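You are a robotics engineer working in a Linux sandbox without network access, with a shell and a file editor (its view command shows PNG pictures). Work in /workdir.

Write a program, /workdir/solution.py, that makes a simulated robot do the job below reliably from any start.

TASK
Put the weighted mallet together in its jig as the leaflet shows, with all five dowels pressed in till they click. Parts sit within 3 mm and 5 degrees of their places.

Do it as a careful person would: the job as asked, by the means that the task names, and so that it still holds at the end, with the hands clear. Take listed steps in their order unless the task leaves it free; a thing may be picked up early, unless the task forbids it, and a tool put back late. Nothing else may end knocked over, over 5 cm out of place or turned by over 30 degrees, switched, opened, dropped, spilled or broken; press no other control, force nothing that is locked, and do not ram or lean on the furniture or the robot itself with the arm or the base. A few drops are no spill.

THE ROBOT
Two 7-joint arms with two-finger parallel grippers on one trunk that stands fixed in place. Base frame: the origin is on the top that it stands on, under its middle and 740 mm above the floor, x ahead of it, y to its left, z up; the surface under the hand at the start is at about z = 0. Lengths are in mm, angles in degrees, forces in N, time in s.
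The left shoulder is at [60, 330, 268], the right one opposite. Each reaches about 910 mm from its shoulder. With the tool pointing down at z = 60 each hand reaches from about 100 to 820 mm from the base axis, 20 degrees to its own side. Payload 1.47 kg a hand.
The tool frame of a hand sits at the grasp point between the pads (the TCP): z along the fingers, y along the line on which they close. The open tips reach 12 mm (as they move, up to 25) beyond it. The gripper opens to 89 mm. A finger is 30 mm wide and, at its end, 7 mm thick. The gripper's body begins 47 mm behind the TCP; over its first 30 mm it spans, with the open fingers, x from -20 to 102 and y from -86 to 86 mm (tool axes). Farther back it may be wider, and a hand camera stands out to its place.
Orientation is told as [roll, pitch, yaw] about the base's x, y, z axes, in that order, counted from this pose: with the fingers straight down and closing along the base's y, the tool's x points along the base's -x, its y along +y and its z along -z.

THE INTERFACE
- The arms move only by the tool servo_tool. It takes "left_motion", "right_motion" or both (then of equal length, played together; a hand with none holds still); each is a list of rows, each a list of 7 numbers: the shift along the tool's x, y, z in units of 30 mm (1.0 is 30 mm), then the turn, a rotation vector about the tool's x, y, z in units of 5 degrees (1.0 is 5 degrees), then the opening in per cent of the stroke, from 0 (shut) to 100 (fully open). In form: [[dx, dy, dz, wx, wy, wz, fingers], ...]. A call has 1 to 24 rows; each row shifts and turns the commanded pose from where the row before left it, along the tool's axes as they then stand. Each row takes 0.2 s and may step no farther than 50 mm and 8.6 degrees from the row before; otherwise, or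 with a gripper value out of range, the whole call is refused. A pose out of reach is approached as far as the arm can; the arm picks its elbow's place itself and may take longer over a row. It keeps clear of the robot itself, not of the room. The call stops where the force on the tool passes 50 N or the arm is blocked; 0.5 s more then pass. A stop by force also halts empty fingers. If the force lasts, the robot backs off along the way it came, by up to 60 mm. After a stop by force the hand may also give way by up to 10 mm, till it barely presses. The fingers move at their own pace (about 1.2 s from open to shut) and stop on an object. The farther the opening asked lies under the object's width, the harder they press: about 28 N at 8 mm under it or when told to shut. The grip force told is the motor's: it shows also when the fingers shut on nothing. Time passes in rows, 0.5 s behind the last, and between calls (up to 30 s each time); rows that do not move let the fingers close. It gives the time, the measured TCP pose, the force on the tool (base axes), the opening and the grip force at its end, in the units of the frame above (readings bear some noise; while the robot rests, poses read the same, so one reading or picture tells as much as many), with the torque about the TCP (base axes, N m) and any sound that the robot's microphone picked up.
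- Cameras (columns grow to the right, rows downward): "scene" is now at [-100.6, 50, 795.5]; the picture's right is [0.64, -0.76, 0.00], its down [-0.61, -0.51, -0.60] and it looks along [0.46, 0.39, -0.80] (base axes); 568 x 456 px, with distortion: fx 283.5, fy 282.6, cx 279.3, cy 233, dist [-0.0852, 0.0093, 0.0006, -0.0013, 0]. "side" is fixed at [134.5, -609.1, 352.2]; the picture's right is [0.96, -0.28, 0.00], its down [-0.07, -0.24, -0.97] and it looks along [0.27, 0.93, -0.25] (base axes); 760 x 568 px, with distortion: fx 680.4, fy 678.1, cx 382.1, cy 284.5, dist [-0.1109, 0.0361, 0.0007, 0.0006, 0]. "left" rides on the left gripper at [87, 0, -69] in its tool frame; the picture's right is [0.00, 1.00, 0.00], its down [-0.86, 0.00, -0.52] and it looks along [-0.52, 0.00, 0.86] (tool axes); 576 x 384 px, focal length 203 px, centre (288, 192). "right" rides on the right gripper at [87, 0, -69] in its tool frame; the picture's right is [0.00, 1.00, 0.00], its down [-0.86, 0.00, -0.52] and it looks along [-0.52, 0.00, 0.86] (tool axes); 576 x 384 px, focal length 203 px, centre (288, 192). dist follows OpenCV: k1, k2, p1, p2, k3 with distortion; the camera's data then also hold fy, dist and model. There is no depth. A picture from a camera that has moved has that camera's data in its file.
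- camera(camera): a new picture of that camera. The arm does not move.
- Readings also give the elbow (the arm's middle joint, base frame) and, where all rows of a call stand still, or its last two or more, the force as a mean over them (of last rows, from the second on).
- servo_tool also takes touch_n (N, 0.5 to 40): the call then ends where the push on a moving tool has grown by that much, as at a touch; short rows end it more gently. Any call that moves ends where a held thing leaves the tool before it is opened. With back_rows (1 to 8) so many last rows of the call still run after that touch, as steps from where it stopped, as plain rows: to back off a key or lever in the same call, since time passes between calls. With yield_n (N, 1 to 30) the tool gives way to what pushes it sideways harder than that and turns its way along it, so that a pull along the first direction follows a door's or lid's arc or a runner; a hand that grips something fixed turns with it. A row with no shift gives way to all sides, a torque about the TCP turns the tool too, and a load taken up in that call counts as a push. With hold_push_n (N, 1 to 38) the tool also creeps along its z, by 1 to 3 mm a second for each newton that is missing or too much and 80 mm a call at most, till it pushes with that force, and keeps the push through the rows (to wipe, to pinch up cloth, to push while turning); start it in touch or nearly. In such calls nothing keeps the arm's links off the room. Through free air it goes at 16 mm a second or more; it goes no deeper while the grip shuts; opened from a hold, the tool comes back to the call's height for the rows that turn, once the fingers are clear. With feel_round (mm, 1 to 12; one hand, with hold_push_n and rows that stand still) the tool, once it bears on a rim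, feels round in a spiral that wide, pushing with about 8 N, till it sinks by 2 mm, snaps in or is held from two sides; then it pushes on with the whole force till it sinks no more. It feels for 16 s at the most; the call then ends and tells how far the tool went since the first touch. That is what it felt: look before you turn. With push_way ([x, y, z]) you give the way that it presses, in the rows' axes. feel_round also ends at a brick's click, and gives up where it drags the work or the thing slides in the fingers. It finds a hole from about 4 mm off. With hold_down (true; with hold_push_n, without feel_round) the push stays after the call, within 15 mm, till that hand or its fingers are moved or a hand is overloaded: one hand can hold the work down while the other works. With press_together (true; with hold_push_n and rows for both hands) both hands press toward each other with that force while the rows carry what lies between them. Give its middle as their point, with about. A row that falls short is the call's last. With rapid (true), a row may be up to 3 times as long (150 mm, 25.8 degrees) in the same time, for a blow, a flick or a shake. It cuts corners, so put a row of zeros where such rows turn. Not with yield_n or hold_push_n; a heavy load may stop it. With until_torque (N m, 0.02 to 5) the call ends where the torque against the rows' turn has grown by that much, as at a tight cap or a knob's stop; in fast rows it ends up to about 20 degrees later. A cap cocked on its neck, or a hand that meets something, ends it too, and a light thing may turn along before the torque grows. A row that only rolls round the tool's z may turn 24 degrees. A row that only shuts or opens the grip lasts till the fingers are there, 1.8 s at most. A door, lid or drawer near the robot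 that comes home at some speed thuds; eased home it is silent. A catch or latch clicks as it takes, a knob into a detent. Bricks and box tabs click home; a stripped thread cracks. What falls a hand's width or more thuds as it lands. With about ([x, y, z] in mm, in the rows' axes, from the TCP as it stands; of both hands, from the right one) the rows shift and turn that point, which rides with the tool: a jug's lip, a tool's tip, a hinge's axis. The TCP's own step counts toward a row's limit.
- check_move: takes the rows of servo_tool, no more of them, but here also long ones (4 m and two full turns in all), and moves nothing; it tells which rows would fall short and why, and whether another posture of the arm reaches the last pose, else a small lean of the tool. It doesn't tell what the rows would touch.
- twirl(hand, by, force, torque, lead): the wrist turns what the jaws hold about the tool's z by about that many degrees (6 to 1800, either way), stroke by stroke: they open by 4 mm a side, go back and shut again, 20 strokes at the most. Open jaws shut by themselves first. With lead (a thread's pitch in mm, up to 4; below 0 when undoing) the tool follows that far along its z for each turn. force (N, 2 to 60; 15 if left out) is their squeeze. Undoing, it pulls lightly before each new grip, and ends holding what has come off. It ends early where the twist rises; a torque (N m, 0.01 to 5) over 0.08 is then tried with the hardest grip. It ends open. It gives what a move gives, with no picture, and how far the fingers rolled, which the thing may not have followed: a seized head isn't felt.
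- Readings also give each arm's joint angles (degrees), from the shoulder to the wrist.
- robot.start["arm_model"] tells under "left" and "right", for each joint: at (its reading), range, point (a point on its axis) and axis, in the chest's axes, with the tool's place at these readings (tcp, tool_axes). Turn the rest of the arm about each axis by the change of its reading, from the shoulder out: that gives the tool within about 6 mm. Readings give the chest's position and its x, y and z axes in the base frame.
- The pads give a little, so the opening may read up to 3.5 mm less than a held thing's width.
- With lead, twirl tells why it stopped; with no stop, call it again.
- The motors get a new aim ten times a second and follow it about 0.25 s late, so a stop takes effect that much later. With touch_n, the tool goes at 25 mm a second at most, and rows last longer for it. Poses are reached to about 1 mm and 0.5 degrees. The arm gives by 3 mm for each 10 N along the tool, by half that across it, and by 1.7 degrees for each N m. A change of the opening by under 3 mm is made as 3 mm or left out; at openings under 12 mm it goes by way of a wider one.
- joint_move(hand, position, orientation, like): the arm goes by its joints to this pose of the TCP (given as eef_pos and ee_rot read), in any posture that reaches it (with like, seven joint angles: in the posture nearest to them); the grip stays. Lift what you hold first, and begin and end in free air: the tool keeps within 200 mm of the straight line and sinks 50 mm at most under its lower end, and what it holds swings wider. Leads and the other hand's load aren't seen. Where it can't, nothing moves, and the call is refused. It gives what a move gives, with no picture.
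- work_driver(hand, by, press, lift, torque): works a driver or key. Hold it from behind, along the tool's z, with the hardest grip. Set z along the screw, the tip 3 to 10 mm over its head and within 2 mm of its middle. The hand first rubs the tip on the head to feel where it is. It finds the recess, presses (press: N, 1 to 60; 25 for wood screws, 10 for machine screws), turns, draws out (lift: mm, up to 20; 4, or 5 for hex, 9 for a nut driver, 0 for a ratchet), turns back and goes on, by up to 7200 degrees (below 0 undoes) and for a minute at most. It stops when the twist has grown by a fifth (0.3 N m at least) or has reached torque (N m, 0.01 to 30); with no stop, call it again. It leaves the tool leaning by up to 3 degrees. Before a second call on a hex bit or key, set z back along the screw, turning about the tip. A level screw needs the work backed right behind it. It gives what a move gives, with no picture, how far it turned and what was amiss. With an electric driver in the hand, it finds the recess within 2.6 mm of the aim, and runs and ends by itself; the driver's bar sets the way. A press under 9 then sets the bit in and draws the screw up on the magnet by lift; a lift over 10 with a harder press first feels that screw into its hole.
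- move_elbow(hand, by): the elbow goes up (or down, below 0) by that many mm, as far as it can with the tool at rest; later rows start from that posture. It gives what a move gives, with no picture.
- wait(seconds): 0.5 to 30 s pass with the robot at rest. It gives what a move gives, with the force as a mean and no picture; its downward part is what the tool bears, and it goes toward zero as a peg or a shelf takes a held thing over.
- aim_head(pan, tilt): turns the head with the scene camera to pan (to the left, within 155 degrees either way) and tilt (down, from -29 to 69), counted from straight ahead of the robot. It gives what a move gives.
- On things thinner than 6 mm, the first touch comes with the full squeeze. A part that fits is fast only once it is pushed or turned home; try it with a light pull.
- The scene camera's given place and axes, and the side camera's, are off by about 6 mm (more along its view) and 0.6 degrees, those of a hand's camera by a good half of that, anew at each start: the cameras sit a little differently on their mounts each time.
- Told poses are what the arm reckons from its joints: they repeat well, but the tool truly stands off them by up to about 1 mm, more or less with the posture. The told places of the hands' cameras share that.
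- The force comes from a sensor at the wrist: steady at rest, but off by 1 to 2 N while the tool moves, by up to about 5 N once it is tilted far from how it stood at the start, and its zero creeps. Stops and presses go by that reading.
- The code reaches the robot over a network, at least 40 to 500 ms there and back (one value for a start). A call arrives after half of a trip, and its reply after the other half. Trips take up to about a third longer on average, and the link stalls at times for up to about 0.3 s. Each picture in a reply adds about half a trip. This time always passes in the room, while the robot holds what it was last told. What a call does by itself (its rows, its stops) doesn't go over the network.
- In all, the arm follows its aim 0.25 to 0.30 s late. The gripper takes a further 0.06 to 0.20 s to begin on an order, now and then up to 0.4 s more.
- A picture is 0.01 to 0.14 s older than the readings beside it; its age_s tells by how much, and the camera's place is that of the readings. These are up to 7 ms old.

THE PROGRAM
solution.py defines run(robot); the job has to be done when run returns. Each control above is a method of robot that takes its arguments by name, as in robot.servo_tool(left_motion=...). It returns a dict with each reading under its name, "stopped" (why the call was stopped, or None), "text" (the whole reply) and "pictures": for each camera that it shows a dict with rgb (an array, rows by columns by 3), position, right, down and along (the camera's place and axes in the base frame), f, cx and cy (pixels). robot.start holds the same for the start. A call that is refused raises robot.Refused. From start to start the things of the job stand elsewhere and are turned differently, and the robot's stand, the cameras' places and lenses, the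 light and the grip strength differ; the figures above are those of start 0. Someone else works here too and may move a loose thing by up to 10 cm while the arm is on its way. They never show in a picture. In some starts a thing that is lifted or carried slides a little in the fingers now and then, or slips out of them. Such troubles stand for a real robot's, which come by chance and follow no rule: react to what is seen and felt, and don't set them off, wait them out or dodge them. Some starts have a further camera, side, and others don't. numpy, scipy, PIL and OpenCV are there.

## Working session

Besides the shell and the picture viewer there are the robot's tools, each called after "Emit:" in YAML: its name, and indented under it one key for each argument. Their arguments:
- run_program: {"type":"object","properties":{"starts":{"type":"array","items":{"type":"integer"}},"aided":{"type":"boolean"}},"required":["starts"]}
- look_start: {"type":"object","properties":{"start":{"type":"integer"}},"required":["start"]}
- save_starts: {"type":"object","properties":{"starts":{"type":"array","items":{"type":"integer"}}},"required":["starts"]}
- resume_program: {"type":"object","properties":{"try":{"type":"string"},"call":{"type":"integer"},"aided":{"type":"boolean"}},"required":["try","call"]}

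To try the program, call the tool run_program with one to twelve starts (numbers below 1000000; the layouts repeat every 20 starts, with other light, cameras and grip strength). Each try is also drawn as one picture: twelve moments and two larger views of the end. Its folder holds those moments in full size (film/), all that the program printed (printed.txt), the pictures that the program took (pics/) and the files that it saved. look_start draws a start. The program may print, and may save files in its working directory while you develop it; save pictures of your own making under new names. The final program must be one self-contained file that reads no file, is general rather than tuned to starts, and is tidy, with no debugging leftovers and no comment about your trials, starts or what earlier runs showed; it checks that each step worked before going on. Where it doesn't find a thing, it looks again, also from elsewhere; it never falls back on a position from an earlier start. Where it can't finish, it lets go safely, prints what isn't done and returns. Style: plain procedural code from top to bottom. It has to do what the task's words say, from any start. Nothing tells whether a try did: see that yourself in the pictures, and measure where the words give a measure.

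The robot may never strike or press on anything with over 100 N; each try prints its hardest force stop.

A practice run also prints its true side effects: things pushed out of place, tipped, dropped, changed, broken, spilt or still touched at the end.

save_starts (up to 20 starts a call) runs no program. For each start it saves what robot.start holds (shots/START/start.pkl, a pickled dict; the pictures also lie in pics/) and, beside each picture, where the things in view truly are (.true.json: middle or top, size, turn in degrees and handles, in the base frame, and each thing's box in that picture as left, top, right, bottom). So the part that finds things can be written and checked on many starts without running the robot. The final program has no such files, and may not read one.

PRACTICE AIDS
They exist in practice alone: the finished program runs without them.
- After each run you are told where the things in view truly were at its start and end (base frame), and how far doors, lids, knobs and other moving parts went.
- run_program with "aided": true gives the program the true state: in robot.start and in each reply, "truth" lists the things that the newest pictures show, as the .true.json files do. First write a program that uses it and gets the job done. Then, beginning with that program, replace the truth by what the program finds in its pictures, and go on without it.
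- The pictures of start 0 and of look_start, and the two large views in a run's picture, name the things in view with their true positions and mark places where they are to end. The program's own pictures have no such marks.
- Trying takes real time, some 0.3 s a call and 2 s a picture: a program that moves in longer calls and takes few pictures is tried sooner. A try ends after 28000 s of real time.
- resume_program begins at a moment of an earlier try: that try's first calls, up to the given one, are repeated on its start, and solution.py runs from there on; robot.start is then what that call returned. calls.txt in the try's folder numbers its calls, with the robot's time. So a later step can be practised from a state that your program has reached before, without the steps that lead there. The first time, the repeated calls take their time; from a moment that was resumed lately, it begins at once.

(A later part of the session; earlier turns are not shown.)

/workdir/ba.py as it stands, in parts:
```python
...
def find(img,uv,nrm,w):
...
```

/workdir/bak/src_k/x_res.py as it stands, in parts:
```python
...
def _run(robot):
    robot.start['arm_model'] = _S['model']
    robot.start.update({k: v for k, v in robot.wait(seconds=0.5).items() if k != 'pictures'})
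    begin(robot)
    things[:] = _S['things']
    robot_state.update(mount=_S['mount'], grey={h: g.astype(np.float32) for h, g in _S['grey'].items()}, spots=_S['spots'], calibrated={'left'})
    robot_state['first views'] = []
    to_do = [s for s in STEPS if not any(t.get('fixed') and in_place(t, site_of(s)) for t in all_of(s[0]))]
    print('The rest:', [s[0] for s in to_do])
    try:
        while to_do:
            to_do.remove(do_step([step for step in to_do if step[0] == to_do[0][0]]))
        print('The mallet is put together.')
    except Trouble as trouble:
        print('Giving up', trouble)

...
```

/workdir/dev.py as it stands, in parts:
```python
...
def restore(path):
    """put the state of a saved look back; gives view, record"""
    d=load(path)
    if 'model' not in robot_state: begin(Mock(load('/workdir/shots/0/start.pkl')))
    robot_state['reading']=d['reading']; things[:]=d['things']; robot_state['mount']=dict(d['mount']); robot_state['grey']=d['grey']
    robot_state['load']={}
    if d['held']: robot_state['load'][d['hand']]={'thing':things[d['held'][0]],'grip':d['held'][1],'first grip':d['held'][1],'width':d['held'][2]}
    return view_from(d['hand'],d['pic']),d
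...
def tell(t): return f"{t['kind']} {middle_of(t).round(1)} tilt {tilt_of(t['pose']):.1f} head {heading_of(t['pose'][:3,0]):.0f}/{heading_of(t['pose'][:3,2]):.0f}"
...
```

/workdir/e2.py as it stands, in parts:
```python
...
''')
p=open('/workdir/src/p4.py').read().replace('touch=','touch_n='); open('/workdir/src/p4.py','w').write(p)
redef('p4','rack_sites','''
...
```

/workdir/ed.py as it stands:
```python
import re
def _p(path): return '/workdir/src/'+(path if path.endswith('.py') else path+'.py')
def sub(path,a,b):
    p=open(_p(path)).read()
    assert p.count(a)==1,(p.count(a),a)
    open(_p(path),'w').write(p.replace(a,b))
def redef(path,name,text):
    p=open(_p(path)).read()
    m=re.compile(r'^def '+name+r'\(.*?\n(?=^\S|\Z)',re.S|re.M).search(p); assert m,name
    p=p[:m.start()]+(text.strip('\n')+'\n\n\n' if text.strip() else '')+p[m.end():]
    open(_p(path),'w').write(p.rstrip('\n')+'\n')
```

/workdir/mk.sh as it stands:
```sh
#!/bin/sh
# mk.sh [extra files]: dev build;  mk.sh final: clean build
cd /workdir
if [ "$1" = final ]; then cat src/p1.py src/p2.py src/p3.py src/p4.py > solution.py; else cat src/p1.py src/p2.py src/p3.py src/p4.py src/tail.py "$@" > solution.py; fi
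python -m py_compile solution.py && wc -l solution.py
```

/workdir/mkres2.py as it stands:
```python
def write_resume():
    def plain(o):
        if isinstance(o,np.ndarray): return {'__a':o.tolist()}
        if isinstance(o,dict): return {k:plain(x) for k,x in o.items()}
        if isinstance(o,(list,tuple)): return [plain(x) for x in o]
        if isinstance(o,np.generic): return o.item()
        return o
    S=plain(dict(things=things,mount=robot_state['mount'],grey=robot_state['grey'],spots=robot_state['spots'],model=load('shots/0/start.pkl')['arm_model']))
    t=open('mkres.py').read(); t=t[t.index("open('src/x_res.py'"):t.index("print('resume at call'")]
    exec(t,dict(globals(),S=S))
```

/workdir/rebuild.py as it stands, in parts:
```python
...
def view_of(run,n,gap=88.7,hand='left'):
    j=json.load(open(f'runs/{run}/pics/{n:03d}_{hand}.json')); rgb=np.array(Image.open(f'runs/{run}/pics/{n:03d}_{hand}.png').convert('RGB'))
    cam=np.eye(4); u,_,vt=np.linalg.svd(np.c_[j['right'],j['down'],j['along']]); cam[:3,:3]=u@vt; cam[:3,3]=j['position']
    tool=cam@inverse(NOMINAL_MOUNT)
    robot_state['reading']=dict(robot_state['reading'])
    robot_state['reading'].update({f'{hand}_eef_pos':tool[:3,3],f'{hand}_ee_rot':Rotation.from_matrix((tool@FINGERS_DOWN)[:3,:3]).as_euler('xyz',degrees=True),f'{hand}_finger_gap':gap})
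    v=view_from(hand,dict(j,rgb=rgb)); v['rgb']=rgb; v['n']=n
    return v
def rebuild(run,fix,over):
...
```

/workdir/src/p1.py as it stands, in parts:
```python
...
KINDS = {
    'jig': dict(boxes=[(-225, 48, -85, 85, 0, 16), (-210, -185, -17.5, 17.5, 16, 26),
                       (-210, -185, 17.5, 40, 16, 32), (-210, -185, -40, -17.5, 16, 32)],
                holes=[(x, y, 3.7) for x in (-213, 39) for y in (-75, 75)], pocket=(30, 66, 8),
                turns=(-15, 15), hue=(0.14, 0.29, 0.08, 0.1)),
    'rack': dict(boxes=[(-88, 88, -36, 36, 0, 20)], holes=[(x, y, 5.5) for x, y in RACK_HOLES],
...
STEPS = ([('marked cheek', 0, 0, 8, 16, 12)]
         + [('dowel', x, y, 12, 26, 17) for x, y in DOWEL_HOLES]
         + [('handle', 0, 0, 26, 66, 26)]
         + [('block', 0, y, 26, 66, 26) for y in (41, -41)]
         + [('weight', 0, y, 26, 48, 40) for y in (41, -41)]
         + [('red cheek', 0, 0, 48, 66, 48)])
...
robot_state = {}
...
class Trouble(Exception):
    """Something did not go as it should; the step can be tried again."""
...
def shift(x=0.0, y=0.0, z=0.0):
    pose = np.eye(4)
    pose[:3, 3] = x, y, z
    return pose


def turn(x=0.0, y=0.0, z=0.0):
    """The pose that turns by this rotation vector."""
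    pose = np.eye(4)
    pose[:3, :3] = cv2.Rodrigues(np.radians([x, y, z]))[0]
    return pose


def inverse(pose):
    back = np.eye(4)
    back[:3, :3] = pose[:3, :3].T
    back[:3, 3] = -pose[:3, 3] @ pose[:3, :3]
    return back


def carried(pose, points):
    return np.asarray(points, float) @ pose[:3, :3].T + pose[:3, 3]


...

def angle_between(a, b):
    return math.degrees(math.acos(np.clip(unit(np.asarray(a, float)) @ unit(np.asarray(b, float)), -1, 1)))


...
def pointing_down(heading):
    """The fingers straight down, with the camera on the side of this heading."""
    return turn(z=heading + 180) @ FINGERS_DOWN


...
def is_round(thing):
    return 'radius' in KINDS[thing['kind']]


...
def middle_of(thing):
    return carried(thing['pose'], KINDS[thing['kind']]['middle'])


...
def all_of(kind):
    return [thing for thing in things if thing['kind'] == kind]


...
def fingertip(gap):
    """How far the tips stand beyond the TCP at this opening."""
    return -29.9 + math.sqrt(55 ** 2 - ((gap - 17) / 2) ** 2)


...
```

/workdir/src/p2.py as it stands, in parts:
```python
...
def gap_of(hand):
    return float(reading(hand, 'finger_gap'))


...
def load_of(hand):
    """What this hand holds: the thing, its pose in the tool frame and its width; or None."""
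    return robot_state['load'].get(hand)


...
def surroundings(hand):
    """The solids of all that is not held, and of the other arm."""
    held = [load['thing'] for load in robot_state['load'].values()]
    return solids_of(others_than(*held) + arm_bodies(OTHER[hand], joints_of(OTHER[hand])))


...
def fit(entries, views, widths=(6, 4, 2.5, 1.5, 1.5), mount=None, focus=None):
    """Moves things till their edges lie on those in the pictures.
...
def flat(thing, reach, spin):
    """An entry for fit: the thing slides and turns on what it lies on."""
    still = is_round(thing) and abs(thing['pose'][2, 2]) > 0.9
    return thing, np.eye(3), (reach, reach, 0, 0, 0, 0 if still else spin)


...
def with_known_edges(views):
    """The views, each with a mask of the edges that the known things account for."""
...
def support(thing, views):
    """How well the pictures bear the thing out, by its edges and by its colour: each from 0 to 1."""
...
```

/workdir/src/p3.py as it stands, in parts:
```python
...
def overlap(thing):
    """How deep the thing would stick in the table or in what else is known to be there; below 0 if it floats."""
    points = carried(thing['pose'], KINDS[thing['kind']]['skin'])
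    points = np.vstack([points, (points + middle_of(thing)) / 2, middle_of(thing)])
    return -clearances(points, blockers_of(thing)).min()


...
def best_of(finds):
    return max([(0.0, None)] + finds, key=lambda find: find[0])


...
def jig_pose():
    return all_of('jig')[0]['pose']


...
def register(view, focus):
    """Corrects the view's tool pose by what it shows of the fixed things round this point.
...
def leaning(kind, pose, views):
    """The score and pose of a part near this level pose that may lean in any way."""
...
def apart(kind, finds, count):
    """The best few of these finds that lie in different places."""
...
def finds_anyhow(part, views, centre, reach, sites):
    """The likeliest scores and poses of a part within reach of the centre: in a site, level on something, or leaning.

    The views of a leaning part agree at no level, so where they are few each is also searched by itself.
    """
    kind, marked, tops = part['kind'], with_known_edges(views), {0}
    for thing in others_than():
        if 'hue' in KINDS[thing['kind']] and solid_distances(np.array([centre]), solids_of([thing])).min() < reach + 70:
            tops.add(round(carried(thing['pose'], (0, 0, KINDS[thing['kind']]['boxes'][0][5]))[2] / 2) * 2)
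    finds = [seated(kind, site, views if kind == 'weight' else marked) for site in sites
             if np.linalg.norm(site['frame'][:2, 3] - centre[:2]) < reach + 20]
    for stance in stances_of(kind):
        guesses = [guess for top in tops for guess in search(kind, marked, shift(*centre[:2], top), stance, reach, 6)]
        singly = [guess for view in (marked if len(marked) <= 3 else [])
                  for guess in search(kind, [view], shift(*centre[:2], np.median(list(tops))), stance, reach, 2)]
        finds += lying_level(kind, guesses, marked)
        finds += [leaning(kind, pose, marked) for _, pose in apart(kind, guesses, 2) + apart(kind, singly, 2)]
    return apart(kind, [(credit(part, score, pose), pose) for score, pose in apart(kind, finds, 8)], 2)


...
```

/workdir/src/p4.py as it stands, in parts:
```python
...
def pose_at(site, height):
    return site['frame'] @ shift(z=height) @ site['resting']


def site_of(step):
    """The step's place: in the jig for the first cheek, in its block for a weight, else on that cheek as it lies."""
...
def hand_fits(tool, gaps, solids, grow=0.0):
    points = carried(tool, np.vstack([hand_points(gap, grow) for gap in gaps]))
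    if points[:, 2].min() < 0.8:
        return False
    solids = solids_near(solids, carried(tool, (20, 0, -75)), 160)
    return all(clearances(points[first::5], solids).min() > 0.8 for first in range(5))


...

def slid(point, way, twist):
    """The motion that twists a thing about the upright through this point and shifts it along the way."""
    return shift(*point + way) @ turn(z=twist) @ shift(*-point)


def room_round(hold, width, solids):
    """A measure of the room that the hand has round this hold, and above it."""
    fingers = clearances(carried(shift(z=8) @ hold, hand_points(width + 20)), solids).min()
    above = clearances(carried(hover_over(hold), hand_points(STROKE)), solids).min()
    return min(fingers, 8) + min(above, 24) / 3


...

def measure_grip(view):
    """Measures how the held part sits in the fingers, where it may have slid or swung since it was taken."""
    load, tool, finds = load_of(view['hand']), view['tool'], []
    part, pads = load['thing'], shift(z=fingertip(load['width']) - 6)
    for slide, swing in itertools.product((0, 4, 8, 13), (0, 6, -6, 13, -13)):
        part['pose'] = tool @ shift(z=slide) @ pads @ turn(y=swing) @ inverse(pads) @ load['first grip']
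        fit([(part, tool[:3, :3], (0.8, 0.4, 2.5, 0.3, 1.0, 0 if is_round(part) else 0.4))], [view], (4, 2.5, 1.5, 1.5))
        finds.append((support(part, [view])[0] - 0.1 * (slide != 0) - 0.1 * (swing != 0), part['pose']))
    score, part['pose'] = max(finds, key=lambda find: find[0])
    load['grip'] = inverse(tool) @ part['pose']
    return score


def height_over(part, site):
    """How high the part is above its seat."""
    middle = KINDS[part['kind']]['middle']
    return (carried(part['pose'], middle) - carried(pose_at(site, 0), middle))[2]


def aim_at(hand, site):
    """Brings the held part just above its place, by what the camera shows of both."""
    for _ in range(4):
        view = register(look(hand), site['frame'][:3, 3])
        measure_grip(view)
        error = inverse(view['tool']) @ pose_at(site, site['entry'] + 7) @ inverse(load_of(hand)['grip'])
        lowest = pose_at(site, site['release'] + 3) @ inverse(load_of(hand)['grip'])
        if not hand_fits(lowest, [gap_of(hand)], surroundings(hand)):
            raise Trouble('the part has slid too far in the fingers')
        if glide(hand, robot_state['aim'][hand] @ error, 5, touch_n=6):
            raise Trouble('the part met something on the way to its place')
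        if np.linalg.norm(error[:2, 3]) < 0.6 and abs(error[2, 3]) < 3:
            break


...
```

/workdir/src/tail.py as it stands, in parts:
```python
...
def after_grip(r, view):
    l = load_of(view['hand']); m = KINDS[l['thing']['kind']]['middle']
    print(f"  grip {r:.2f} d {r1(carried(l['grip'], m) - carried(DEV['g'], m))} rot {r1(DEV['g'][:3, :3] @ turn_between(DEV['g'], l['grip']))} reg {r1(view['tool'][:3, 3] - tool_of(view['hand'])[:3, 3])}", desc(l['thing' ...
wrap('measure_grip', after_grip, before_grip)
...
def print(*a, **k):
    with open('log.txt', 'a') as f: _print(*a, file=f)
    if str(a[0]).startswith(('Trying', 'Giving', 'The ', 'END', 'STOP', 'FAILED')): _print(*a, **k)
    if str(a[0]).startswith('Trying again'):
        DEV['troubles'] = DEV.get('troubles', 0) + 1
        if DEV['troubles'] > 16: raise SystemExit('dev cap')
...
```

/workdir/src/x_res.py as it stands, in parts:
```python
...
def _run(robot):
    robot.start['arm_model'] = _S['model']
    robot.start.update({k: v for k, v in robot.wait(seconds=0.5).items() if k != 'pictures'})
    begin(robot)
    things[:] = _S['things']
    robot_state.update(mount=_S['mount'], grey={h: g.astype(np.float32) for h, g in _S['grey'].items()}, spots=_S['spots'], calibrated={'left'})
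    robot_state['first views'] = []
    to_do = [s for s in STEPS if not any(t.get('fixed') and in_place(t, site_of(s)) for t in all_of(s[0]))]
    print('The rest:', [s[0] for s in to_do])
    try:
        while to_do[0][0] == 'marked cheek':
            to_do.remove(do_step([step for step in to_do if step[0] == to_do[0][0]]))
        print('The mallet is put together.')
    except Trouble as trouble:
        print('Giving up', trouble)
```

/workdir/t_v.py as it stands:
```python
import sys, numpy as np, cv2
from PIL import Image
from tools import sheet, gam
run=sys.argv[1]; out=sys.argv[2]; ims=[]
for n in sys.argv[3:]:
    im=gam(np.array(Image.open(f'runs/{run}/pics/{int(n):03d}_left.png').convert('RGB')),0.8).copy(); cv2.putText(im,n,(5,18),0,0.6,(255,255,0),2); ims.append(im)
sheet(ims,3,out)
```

View /workdir/v/a.png

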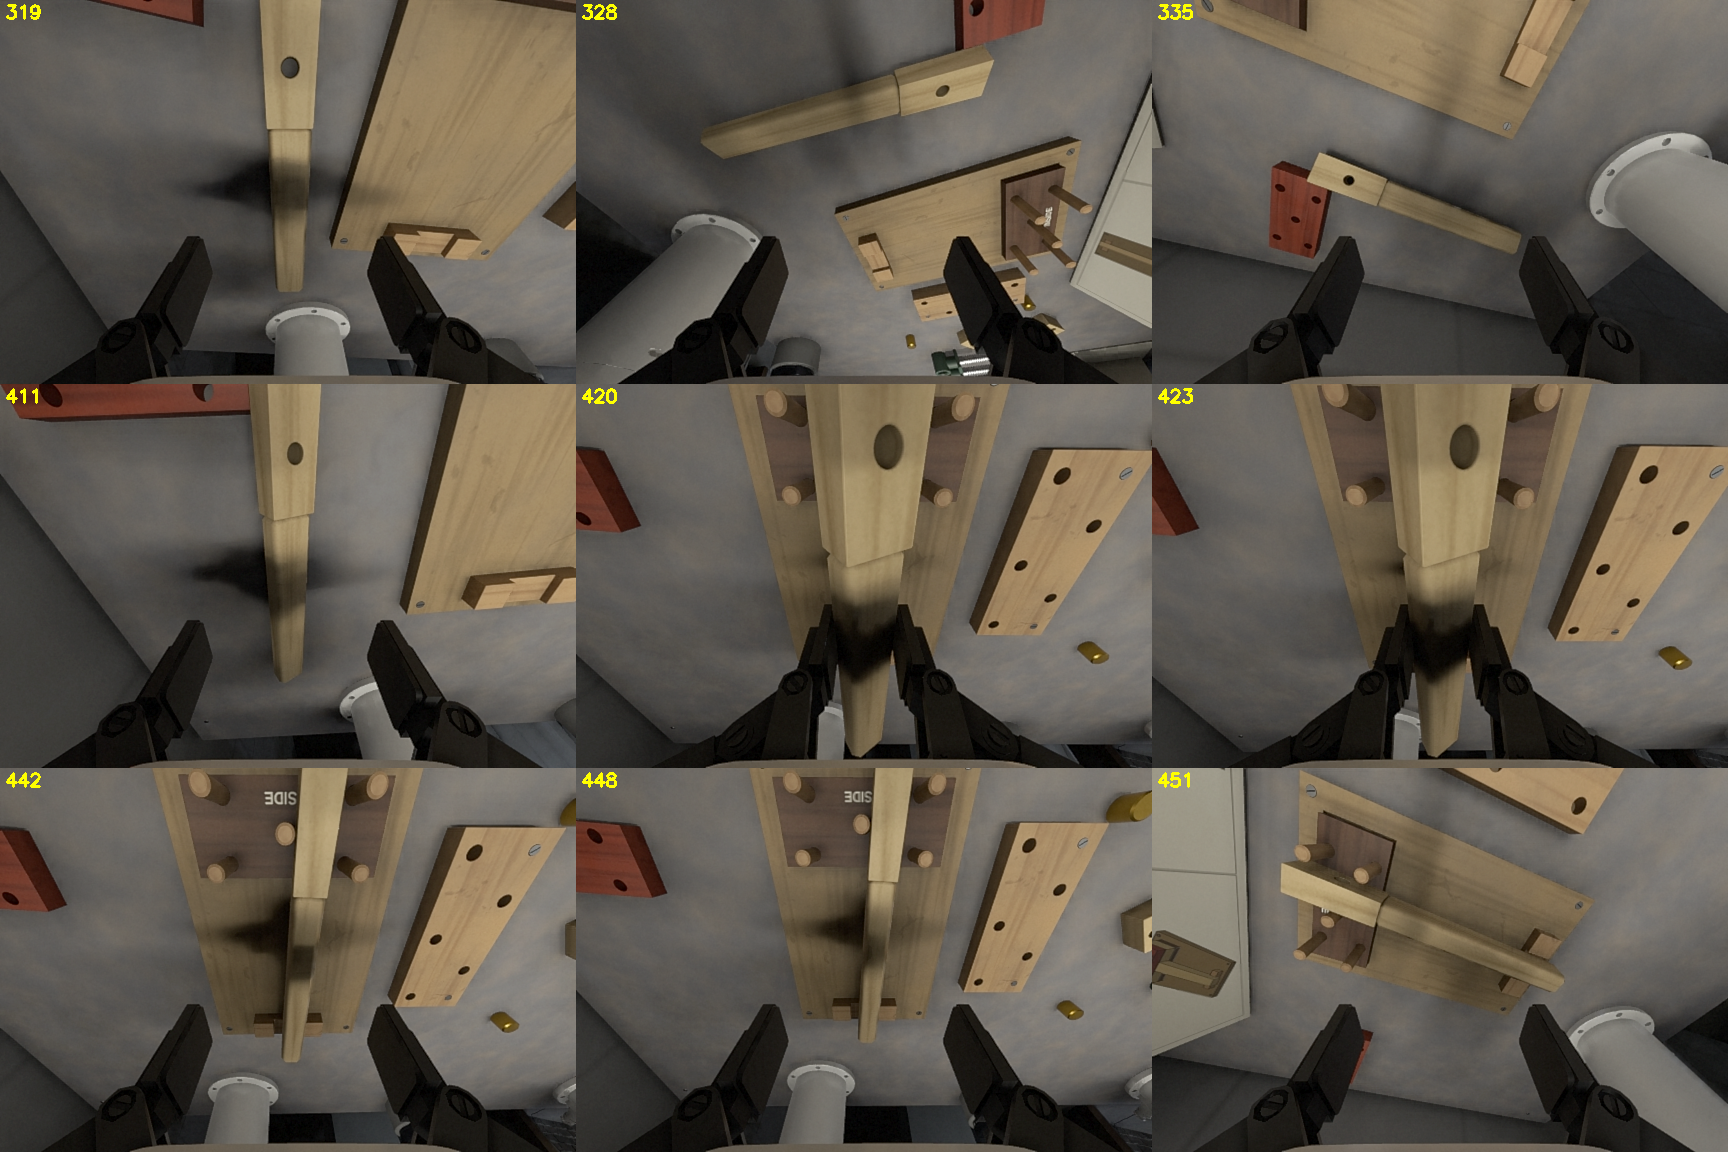

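View /workdir/v/b.png

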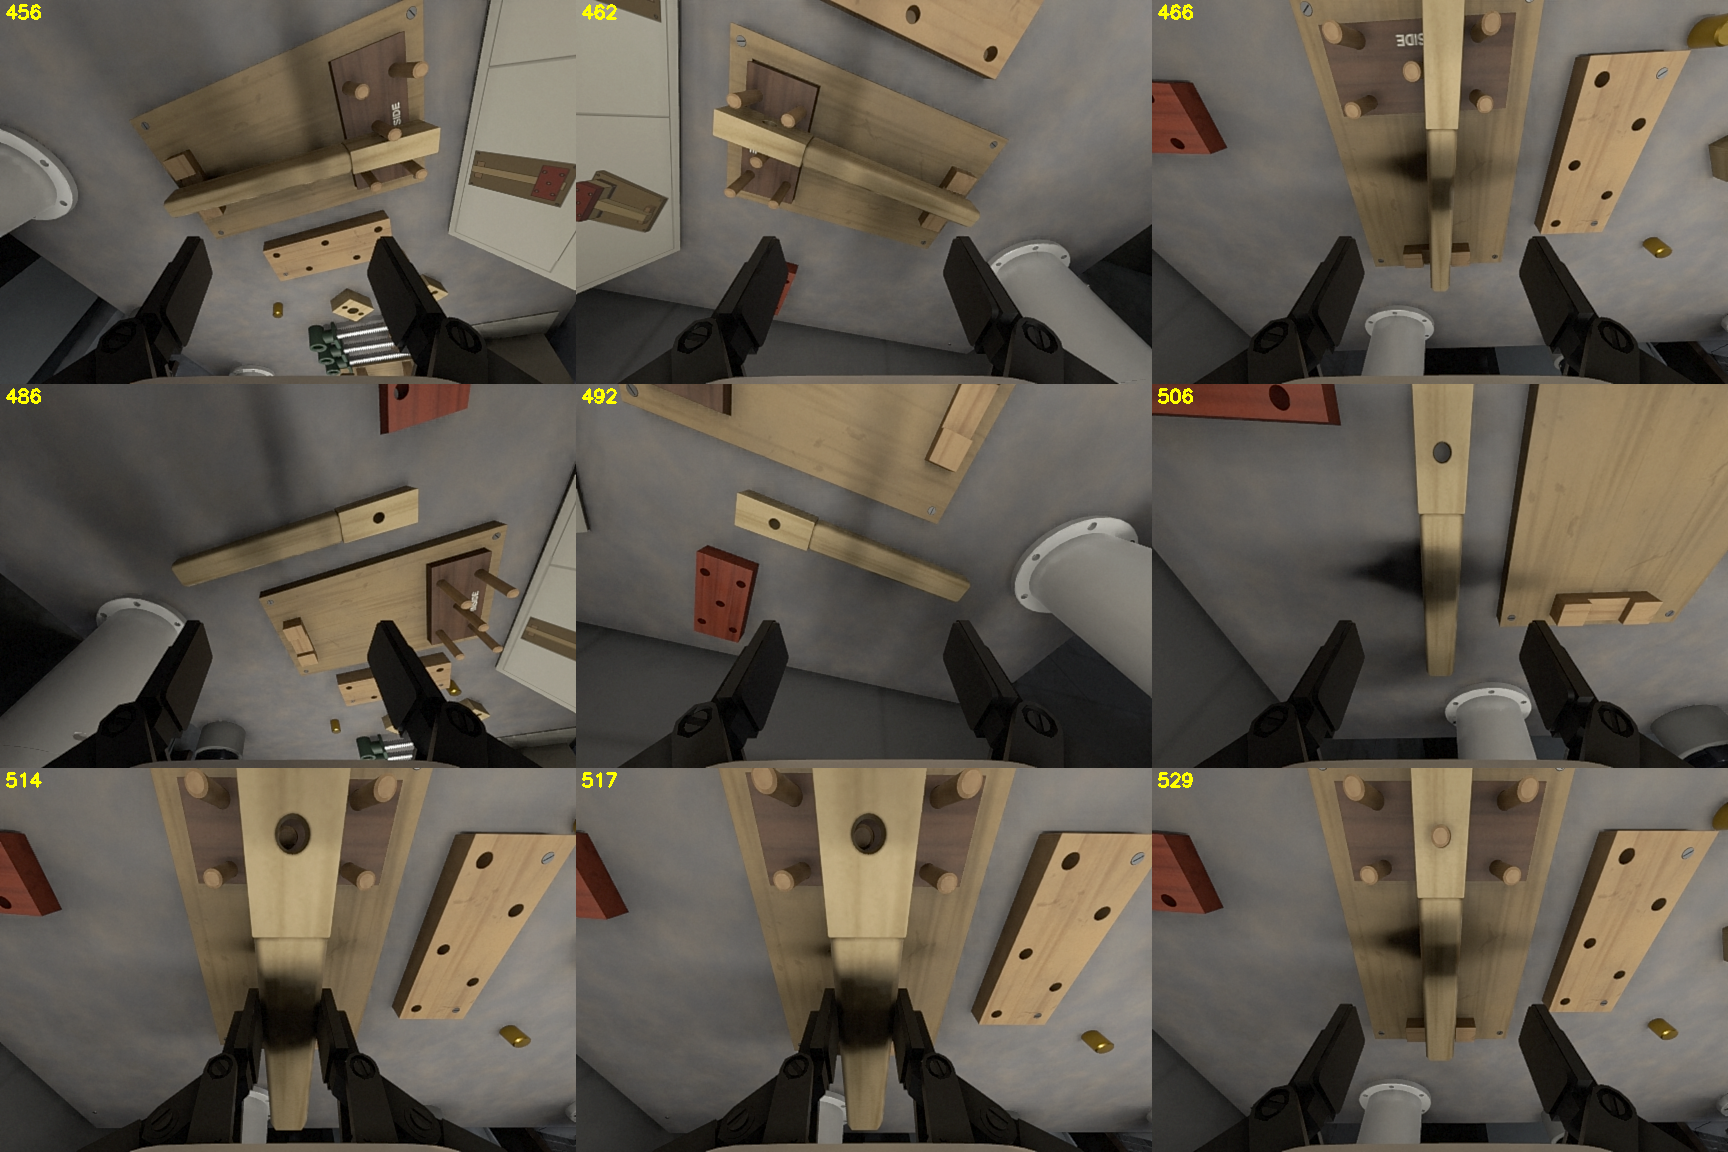

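```bash
cd /workdir && python - <<'EOF'
import glob,re,collections,numpy as np
d=collections.defaultdict(list)
for f in sorted(glob.glob('runs/0[234]*/log.txt')):
    for l in open(f):
        m=re.match(r'  grip (-?[\d.]+) .*? reg \[.*?\] ([a-z ]+) \[',l)
        if m: d[m.group(2)].append((float(m.group(1)),f[5:-8]))
for k,v in d.items():
    s=np.array([x[0] for x in v]); print(k,len(s),np.percentile(s,[0,1,5,25,50]).round(2),sorted(v)[:8])
EOF
cat > t_g.py <<'EOF'
exec(open('rebuild.py').read())
run='049_start4012'
rebuild(run,[9,13,17],[22,26,29,34,39])
mc=all_of('marked cheek')[0]; mc.update(pose=jig_pose()@shift(z=8),fixed=True)
for d,s in zip(all_of('dowel'),STEPS[1:6]): d.update(pose=pose_at(site_of(s),0),fixed=True)
part=all_of('handle')[0]
for n0,ns in ((411,(420,423)),(506,(514,517))):
  for n in ns:
    v=view_of(run,n,32.0)
    grip=inverse(pointing_down(0))@shift(88,0,-22+15-fingertip(32))
    grip=inverse(shift(-88,0,22-15)@pointing_down(0)@shift(z=-fingertip(32)))
    robot_state['load']['left']={'thing':part,'grip':grip,'first grip':grip,'width':32}
    print(n,round(measure_grip(v),2),tell(part))
    for roll in (-40,-30,-20,20,30,40):
        part['pose']=v['tool']@grip@shift(z=11)@turn(x=roll)@shift(z=-11)
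        fit([(part,v['tool'][:3,:3],(3,1,3,8,2,0.5))],[v],(6,4,2.5,1.5,1.5))
        print('   ',roll,round(support(part,[v])[0],2),tell(part))
EOF
python t_g.py
```

```text
marked cheek 170 [0.53 0.58 0.6  0.68 0.73] [(0.53, '020_start135'), (0.58, '020_start125'), (0.58, '031_start610'), (0.58, '041_start2215'), (0.59, '031_start613'), (0.6, '020_start135'), (0.6, '032_start899'), (0.6, '039_start2101')]
dowel 992 [0.33 0.5  0.58 0.67 0.72] [(0.33, '034_start1126'), (0.34, '034_start1126'), (0.34, '034_start1126'), (0.35, '034_start1126'), (0.35, '034_start1126'), (0.4, '034_start1126'), (0.42, '030_start368'), (0.45, '034_start1126')]
handle 147 [0.59 0.61 0.65 0.7  0.72] [(0.59, '021_start126'), (0.6, '034_start1126'), (0.63, '021_start126'), (0.64, '034_start1021'), (0.64, '034_start1063'), (0.64, '034_start1126'), (0.65, '034_start1063'), (0.65, '034_start1063')]
block 297 [0.61 0.62 0.69 0.74 0.77] [(0.61, '021_start132'), (0.62, '021_start132'), (0.62, '021_start132'), (0.62, '034_start1021'), (0.63, '021_start132'), (0.66, '020_start135'), (0.66, '020_start138'), (0.66, '039_start2101')]
weight 326 [0.42 0.52 0.57 0.63 0.66] [(0.42, '020_start135'), (0.5, '020_start135'), (0.51, '020_start138'), (0.52, '032_start857'), (0.52, '041_start2215'), (0.54, '020_start138'), (0.54, '031_start613'), (0.55, '020_start135')]
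red cheek 136 [0.66 0.66 0.72 0.76 0.81] [(0.66, '041_start2215'), (0.66, '041_start2215'), (0.67, '020_start135'), (0.7, '020_start135'), (0.7, '020_start135'), (0.71, '039_start2101'), (0.72, '021_start132'), (0.72, '044_start3013')]
0.7983026399052298
0.7592187665167094
0.69 marked cheek [239.  548.8   9. ] tilt 0.0 head 41/0
0.73 red cheek [440.5 515.7   9. ] tilt 0.0 head 176/0
0.63 handle [297.9 387.   11. ] tilt 0.0 head 6/0
0.77 block [383.5 -65.8  11. ] tilt 0.0 head 127/0
0.75 block [506.4 -70.9  11. ] tilt 0.0 head 40/0
0.91 weight [477.2  34.   10.5] tilt 0.0 head -0/0
0.76 weight [249.8 -35.   10.5] tilt 0.0 head -0/0
420 0.51 handle [371.3 252.9  96.7] tilt 1.0 head -0/-172
    -40 0.51 handle [373.1 253.1  99.5] tilt 43.6 head -1/90
    -30 0.46 handle [373.6 252.7  98.4] tilt 34.1 head -1/90
    -20 0.52 handle [370.1 252.4  96. ] tilt 19.0 head -0/90
    20 0.77 handle [370.7 252.   98.6] tilt 32.9 head -0/-91
    30 0.77 handle [370.7 252.   98.6] tilt 32.9 head -0/-91
    40 0.77 handle [370.7 252.   98.6] tilt 32.9 head -0/-91
423 0.44 handle [369.  251.3  85.1] tilt 0.6 head -0/156
    -40 0.5 handle [372.  251.8  89.4] tilt 47.6 head -0/90
    -30 0.49 handle [371.8 251.7  88.8] tilt 46.5 head -1/90
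    -20 0.48 handle [368.9 251.   85. ] tilt 19.9 head -0/90
    20 0.75 handle [369.  250.6  87.6] tilt 32.5 head -0/-92
    30 0.75 handle [369.  250.6  87.6] tilt 32.5 head -0/-92
    40 0.75 handle [369.  250.6  87.6] tilt 32.5 head -0/-92
514 0.69 handle [370.1 251.4  92.8] tilt 0.1 head -0/175
    -40 0.45 handle [369.2 252.   91.5] tilt 41.8 head -0/87
    -30 0.48 handle [369.3 251.1  91.1] tilt 26.4 head -0/86
    -20 0.48 handle [369.6 250.9  91.3] tilt 23.5 head -0/87
    20 0.69 handle [370.1 251.5  92.8] tilt 1.2 head -0/-93
    30 0.48 handle [367.9 251.4  90.3] tilt 26.6 head 0/-87
    40 0.47 handle [367.7 250.9  91.5] tilt 37.3 head -0/-87
517 0.71 handle [369.8 251.3  84.7] tilt 0.1 head -0/167
    -40 0.46 handle [368.9 251.8  83.3] tilt 41.2 head -0/87
    -30 0.5 handle [369.  250.9  83. ] tilt 26.4 head -0/86
    -20 0.5 handle [369.  250.9  83. ] tilt 25.3 head -0/87
    20 0.71 handle [369.8 251.4  84.7] tilt 1.2 head -0/-94
    30 0.52 handle [368.3 251.9  83.1] tilt 17.7 head 0/-88
    40 0.47 handle [367.3 250.7  83.3] tilt 37.2 head -0/-87
```

```bash
cd /workdir && cat > t_g2.py <<'EOF'
exec(open('rebuild.py').read())
run='049_start4012'
rebuild(run,[9,13,17],[22,26,29,34,39])
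mc=all_of('marked cheek')[0]; mc.update(pose=jig_pose()@shift(z=8),fixed=True)
for d,s in zip(all_of('dowel'),STEPS[1:6]): d.update(pose=pose_at(site_of(s),0),fixed=True)
part=all_of('handle')[0]; part['lost']=True
centre=middle_of(part)*(1,1,0)
for ns,reach in (((328,332,335),150),((340,343,346),24),((351,354,357),24),((391,394,397),24),((402,405,408),24)):
    vs=[view_of(run,n) for n in ns]; t=time.time()
    f=finds_anyhow(part,vs,centre,reach,[site_of(STEPS[6])])
    print(ns,round(time.time()-t))
    for s,p in f: print('  ',round(s,2),tell(dict(kind='handle',pose=p)), 'roll',round(math.degrees(math.asin(p[2,1]))),'pitch',round(math.degrees(math.asin(p[2,0]))))
    if reach==150: centre=carried(f[0][1],KINDS['handle']['middle']); first=f[0][1]; views=vs
vs=[view_of(run,n) for n in (328,332,335,340,343,346,411)]
mid=carried(first,KINDS['handle']['middle'])
for roll in (-40,-20,0,20,40):
    h=dict(kind='handle',pose=first@shift(-94,0,11)@turn(x=roll)@shift(94,0,-11))
    for w in ((10,7,5,3),(3,2,1.5)): fit([(h,np.eye(3),(6,6,6,10,10,10))],vs,w)
    p=h['pose']; print(roll,tell(h),'roll',round(math.degrees(math.asin(p[2,1]))),'pitch',round(math.degrees(math.asin(p[2,0]))),np.round(support(h,with_known_edges(vs)),2),round(overlap(h),1))
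EOF
python t_g2.py
```

```text
0.7983026399052298
0.7592187665167094
0.69 marked cheek [239.  548.8   9. ] tilt 0.0 head 41/0
0.73 red cheek [440.5 515.7   9. ] tilt 0.0 head 176/0
0.63 handle [297.9 387.   11. ] tilt 0.0 head 6/0
0.77 block [383.5 -65.8  11. ] tilt 0.0 head 127/0
0.75 block [506.4 -70.9  11. ] tilt 0.0 head 40/0
0.91 weight [477.2  34.   10.5] tilt 0.0 head -0/0
0.76 weight [249.8 -35.   10.5] tilt 0.0 head -0/0
(328, 332, 335) 20
   0.38 handle [290.5 445.   11. ] tilt 0.0 head -8/0 roll 0 pitch 0
   0.35 handle [235.7 448.4  21. ] tilt 95.1 head 174/84 roll 85 pitch -1
(340, 343, 346) 12
   0.38 handle [289.3 445.   16. ] tilt 90.0 head -6/-96 roll 90 pitch 0
   0.35 handle [405.5 429.5  16. ] tilt 90.0 head 173/83 roll 90 pitch 0
(351, 354, 357) 10
   0.39 handle [287.4 445.4  13. ] tilt 5.7 head 174/106 roll 5 pitch -2
   0.35 handle [405.1 429.4  16. ] tilt 90.0 head 173/83 roll 90 pitch 0
(391, 394, 397) 11
   0.39 handle [290.5 444.3  11. ] tilt 0.0 head -7/0 roll 0 pitch 0
   0.36 handle [405.7 430.   16. ] tilt 90.0 head 174/84 roll 90 pitch 0
(402, 405, 408) 11
   0.39 handle [410.1 434.6  11. ] tilt 0.0 head -5/0 roll 0 pitch 0
   0.39 handle [287.7 445.1  12.6] tilt 6.5 head 174/102 roll 6 pitch -2
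-40 handle [290.  446.2  17.9] tilt 31.5 head -6/86 roll -31 pitch 1 [0.48 0.84] 2.5
-20 handle [290.1 446.3  17.1] tilt 22.1 head -6/86 roll -22 pitch 1 [0.42 0.84] 0.8
0 handle [289.8 445.6  17.7] tilt 32.1 head -6/-97 roll 32 pitch 1 [0.7  0.87] 1.8
20 handle [289.8 445.6  17.6] tilt 32.1 head -6/-97 roll 32 pitch 1 [0.69 0.87] 1.9
40 handle [289.8 445.6  17.6] tilt 32.1 head -6/-97 roll 32 pitch 1 [0.7  0.87] 1.8
```

```bash
cd /workdir && python - <<'EOF'
from ed import *
sub('p3',"""        finds += [leaning(kind, pose, marked) for _, pose in apart(kind, guesses, 2) + apart(kind, singly, 2)]
""","""        starts = [pose for _, pose in apart(kind, guesses, 2) + apart(kind, singly, 2)]
        if kind == 'handle':
            starts += [slid(carried(pose, KINDS[kind]['middle']), 0, 180) @ pose for pose in starts]
        finds += [leaning(kind, pose, marked) for pose in starts]
""")
p=open('src/p4.py').read()
i=p.index('def slid('); j=p.index('def room_round(')
txt=p[i:j]; open('src/p4.py','w').write(p[:i]+p[j:])
sub('p1','def angle_between(',txt+'def angle_between(')
EOF
python t_g2.py | tail -21
```

```text
0.76 weight [249.8 -35.   10.5] tilt 0.0 head -0/0
(328, 332, 335) 29
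   0.64 handle [290.2 445.6  17.2] tilt 32.1 head -6/-98 roll 32 pitch 1
   0.43 handle [259.9 448.8  17.2] tilt 32.0 head -6/-97 roll 32 pitch 1
(340, 343, 346) 23
   0.63 handle [289.6 445.5  17.7] tilt 31.8 head -6/-97 roll 32 pitch 1
   0.4 handle [259.5 449.   18.4] tilt 31.8 head -6/-96 roll 32 pitch 0
(351, 354, 357) 18
   0.57 handle [289.2 445.2  17.5] tilt 32.1 head -6/-97 roll 32 pitch 1
   0.49 handle [315.9 443.2  16.5] tilt 142.9 head -6/-95 roll 37 pitch 1
(391, 394, 397) 21
   0.64 handle [289.8 445.5  17.1] tilt 32.1 head -6/-97 roll 32 pitch 1
   0.39 handle [259.9 448.7  17. ] tilt 31.7 head -6/-97 roll 32 pitch 1
(402, 405, 408) 17
   0.57 handle [289.1 445.1  17.2] tilt 32.2 head -6/-97 roll 32 pitch 1
   0.39 handle [412.1 434.5  11. ] tilt 0.0 head -5/0 roll 0 pitch 0
-40 handle [290.1 446.2  18.2] tilt 30.7 head -6/86 roll -31 pitch 1 [0.48 0.84] 2.4
-20 handle [289.8 445.6  17.7] tilt 32.1 head -6/-97 roll 32 pitch 1 [0.7  0.87] 1.8
0 handle [289.8 445.6  17.6] tilt 32.1 head -6/-97 roll 32 pitch 1 [0.7  0.87] 1.9
20 handle [289.8 445.6  17.6] tilt 32.1 head -6/-97 roll 32 pitch 1 [0.69 0.87] 1.8
40 handle [289.8 445.6  17.7] tilt 32.1 head -6/-97 roll 32 pitch 1 [0.7  0.87] 1.7
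```

```bash
cd /workdir && python - <<'EOF'
from ed import *
redef('p4','measure_grip','''
def measure_grip(view):
    """Measures how the held part sits in the fingers, where it may have slid or swung since it was taken."""
    load, tool, finds = load_of(view['hand']), view['tool'], []
    part, pads = load['thing'], shift(z=fingertip(load['width']) - 6)
    for slide, swing in itertools.product((0, 4, 8, 13), (0, 6, -6, 13, -13)):
        part['pose'] = tool @ shift(z=slide) @ pads @ turn(y=swing) @ inverse(pads) @ load['first grip']
        fit([(part, tool[:3, :3], (0.8, 0.4, 2.5, 0.3, 1.0, 0 if is_round(part) else 0.4))], [view], (4, 2.5, 1.5, 1.5))
        finds.append((support(part, [view])[0] - 0.1 * (slide != 0) - 0.1 * (swing != 0), part['pose']))
    part['pose'] = best_of(finds)[1]
    load['grip'] = inverse(tool) @ part['pose']


def is_rolled(view):
    """Whether the picture shows the held part caught by its edges, not flat between the pads."""
    part, axes = load_of(view['hand'])['thing'], view['tool'][:3, :3]
    pose, middle, finds = part['pose'], middle_of(part), [(support(part, [view])[0] + 0.15, 0.0)]
    for roll in () if is_round(part) else (25, -25):
        part['pose'] = shift(*middle) @ turn(*roll * axes[:, 0]) @ shift(*-middle) @ pose
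        fit([(part, axes, (3, 1, 3, 8, 2, 0.5))], [view])
        finds.append((support(part, [view])[0], angle_between(part['pose'][:3, 2], pose[:3, 2])))
    part['pose'] = pose
    return max(finds)[1] > 10
''')
sub('p4',"    part['pose'] = best_of(finds)[1]\n    load['grip']","    part['pose'] = max(finds, key=lambda find: find[0])[1]\n    load['grip']")
sub('p4',"""        if not hand_fits(lowest, [gap_of(hand)], surroundings(hand)):
            raise Trouble('the part has slid too far in the fingers')
""","""        if is_rolled(view) or not hand_fits(lowest, [gap_of(hand)], surroundings(hand)):
            raise Trouble('the part sits badly in the fingers')
""")
sub('tail',"""    print(f"  grip {r:.2f} d""","""    print(f"  grip {support(l['thing'], [view])[0]:.2f} d""")
EOF
cat > t_g3.py <<'EOF'
exec(open('rebuild.py').read())
import glob
run='049_start4012'
rebuild(run,[9,13,17],[22,26,29,34,39])
mc=all_of('marked cheek')[0]; mc.update(pose=jig_pose()@shift(z=8),fixed=True)
for d,s in zip(all_of('dowel'),STEPS[1:6]): d.update(pose=pose_at(site_of(s),0),fixed=True)
part=all_of('handle')[0]
for n in (420,423,514,517):
    v=view_of(run,n,32.0)
    grip=inverse(shift(-88,0,22-15)@pointing_down(0)@shift(z=-fingertip(32)))
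    robot_state['load']['left']={'thing':part,'grip':grip,'first grip':grip,'width':32}
    measure_grip(v); t=time.time(); print(n,is_rolled(v),round(time.time()-t,2))
robot_state['load']={}
import collections
c=collections.Counter()
for f in sorted(glob.glob('runs/0[34]*/v*.pkl')):
    d=load(f)
    if d['held'] and d['tag'][0]=='aim_at' and d['things'][d['held'][0]]['kind'] not in('dowel','weight'):
        v,d=restore(f); k=load_of(v['hand'])['thing']['kind']
        v=register(v,middle_of(load_of(v['hand'])['thing'])*(1,1,0.3)); measure_grip(v); r=is_rolled(v); c[k,bool(r)]+=1
        if r: print(f,k)
print(c)
EOF
python t_g3.py | tail -12
```

```text
0.69 marked cheek [239.  548.8   9. ] tilt 0.0 head 41/0
0.73 red cheek [440.5 515.7   9. ] tilt 0.0 head 176/0
0.63 handle [297.9 387.   11. ] tilt 0.0 head 6/0
0.77 block [383.5 -65.8  11. ] tilt 0.0 head 127/0
0.75 block [506.4 -70.9  11. ] tilt 0.0 head 40/0
0.91 weight [477.2  34.   10.5] tilt 0.0 head -0/0
0.76 weight [249.8 -35.   10.5] tilt 0.0 head -0/0
420 True 0.04
423 True 0.04
514 False 0.04
517 False 0.04
Counter({('block', False): 247, ('marked cheek', False): 144, ('handle', False): 127, ('red cheek', False): 116})
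```

```bash
cd /workdir && cat > h5.py <<'EOF'
exec(open('rebuild.py').read()); exec(open('mkres2.py').read())
run='049_start4012'
rebuild(run,[9,13,17],[22,26,29,34,39])
mc=all_of('marked cheek')[0]; mc.update(pose=jig_pose()@shift(z=8),fixed=True)
fit([flat(mc,1,1)],[view_of(run,n) for n in (90,315)])
for d,s in zip(all_of('dowel'),STEPS[1:6]): d.update(pose=pose_at(site_of(s),0),fixed=True)
part=all_of('handle')[0]; part.update(lost=True)
write_resume()
EOF
python h5.py | tail -2; sed -i "s/        while to_do:/        while to_do[0][0] == 'handle':/; s/The mallet is put together/The handle is in/" src/x_res.py && ./mk.sh src/x_res.py; sed -n 283,292p runs/049_start4012/calls.txt
```

```text
0.91 weight [477.2  34.   10.5] tilt 0.0 head -0/0
0.76 weight [249.8 -35.   10.5] tilt 0.0 head -0/0
1963 solution.py
283 439.0 s servo_tool
284 440.1 s servo_tool
285 443.1 s servo_tool
286 445.1 s servo_tool
287 447.0 s servo_tool
288 448.9 s servo_tool
289 451.1 s joint_move
290 452.2 s wait
291 452.3 s camera
292 454.8 s joint_move
```

Emit:
resume_program:
  try: "049_start4012"
  call: 291

```text
start 4012: the program ran to its end; ended at 575 s after 45 calls; force stops 0; side effects: none; picture: runs/050_start4012/film.png
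truly, at the start (base frame, mm): marked cheek middle [240.0, 547.0, 9.0], turned -49.0 degrees; mallet handle middle [298.0, 385.0, 11.0], turned -84.0 degrees; red cheek middle [441.0, 514.0, 9.0], turned -94.0 degrees; core block middle [385.0, -67.0, 11.0], turned 37.0 degrees; brass weight middle [479.0, 33.0, 11.0], turned -133.0 degrees; core block middle [509.0, -72.0, 11.0], turned -50.0 degrees; brass weight middle [252.0, -37.0, 11.0], turned 69.0 degrees; dowel middle [308.0, 112.0, 31.0], turned -90.0 degrees; dowel middle [344.0, 68.0, 31.0], turned -90.0 degrees; dowel middle [380.0, 112.0, 31.0], turned -90.0 degrees; dowel middle [416.0, 68.0, 31.0], turned -90.0 degrees; dowel middle [452.0, 112.0, 31.0], turned -90.0 degrees; leaflet middle [662.0, 257.0, 133.0], turned -94.0 degrees; vice screw middle [376.0, -151.0, 18.0], turned -89.0 degrees; vice screw middle [376.0, -221.0, 18.0], turned -91.0 degrees; vice screw middle [376.0, -286.0, 18.0], turned -88.0 degrees
truly, at the end (base frame, mm): marked cheek middle [464.0, 251.0, 17.0], turned 90.0 degrees; mallet handle middle [369.0, 251.0, 37.0], turned 90.0 degrees; red cheek middle [441.0, 515.0, 9.0], turned -94.0 degrees; core block middle [385.0, -67.0, 11.0], turned 37.0 degrees; brass weight middle [479.0, 33.0, 11.0], turned -133.0 degrees; core block middle [509.0, -72.0, 11.0], turned -50.0 degrees; brass weight middle [252.0, -37.0, 11.0], turned 69.0 degrees; dowel middle [445.0, 292.0, 39.0], turned -89.0 degrees; dowel middle [445.0, 210.0, 38.0], turned -85.0 degrees; dowel middle [464.0, 251.0, 39.0], turned -90.0 degrees; dowel middle [484.0, 292.0, 39.0], turned -90.0 degrees; dowel middle [483.0, 210.0, 38.0], turned -99.0 degrees; leaflet middle [662.0, 257.0, 133.0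], turned -94.0 degrees; vice screw middle [376.0, -286.0, 18.0], turned -88.0 degrees; vice screw middle [376.0, -221.0, 18.0], turned -91.0 degrees; padauk socket knob middle [365.0, -632.0, 17.0], turned -68.0 degrees
The rest: ['handle', 'block', 'block', 'weight', 'weight', 'red cheek']
The handle is in.
END [575s] real 311 looks 10
```

```bash
cd /workdir && grep -v "    look" runs/050_start4012/log.txt | cut -c1-190; python t_v.py 049_start4010 v/a.png 346 355 377 386 407 426 446 456 475
```

```text
The rest: ['handle', 'block', 'block', 'weight', 'weight', 'red cheek']
STEP ('handle', 0, 0) [454s] real 193
  seek handle [297.9, 387.0, 11.0] yaw 6.2 tilt 0.0 [454s]
  anyhow 150 0.67 (3 views) handle [291.1, 444.9, 16.8] yaw -5.9 tilt 31.7
  anyhow 150 0.44 (3 views) handle [261.0, 448.0, 16.6] yaw -6.0 tilt 31.6
  anyhow 24 0.64 (3 views) handle [290.6, 444.7, 17.5] yaw -6.0 tilt 31.9
  anyhow 24 0.40 (3 views) handle [260.6, 447.9, 17.5] yaw -6.1 tilt 31.6
  seek found handle [290.6, 444.7, 17.5] yaw -6.0 tilt 31.9
  confirm True [0.69, 0.69, 0.44] handle [290.5, 444.7, 17.5] yaw -6.1 tilt 31.9
  pick left final head -6 tilt 32 w 32.0+12 tcp [-88.0, 0.0, 37.1]
  grip 0.75 d [-1.1, 0.0, -0.3] rot [0.0, 0.5, 0.3] reg [0.1, 0.8, -0.2] handle [368.9, 252.6, 93.1] yaw -0.7 tilt 0.4
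  grip 0.71 d [0.0, 0.0, 0.0] rot [0.0, 0.0, -0.0] reg [0.0, 0.7, -0.4] handle [369.4, 251.6, 83.6] yaw -0.7 tilt 0.0
  lowered True height -0.1 (release 0, entry 40)
  centring [-0.4, -0.6]
  centred [-1.0, -0.5]
  inspect -0.9 [0.6, 0.59, 0.57, 0.47, 0.31, 0.23, 0.2, 0.16, 0.15, 0.14, 0.11] off [-0.3, -0.0, -0.9] handle [369.5, 251.7, 36.1] yaw -0.2 tilt 0.3
The handle is in.
END [575s] real 311 looks 10
```

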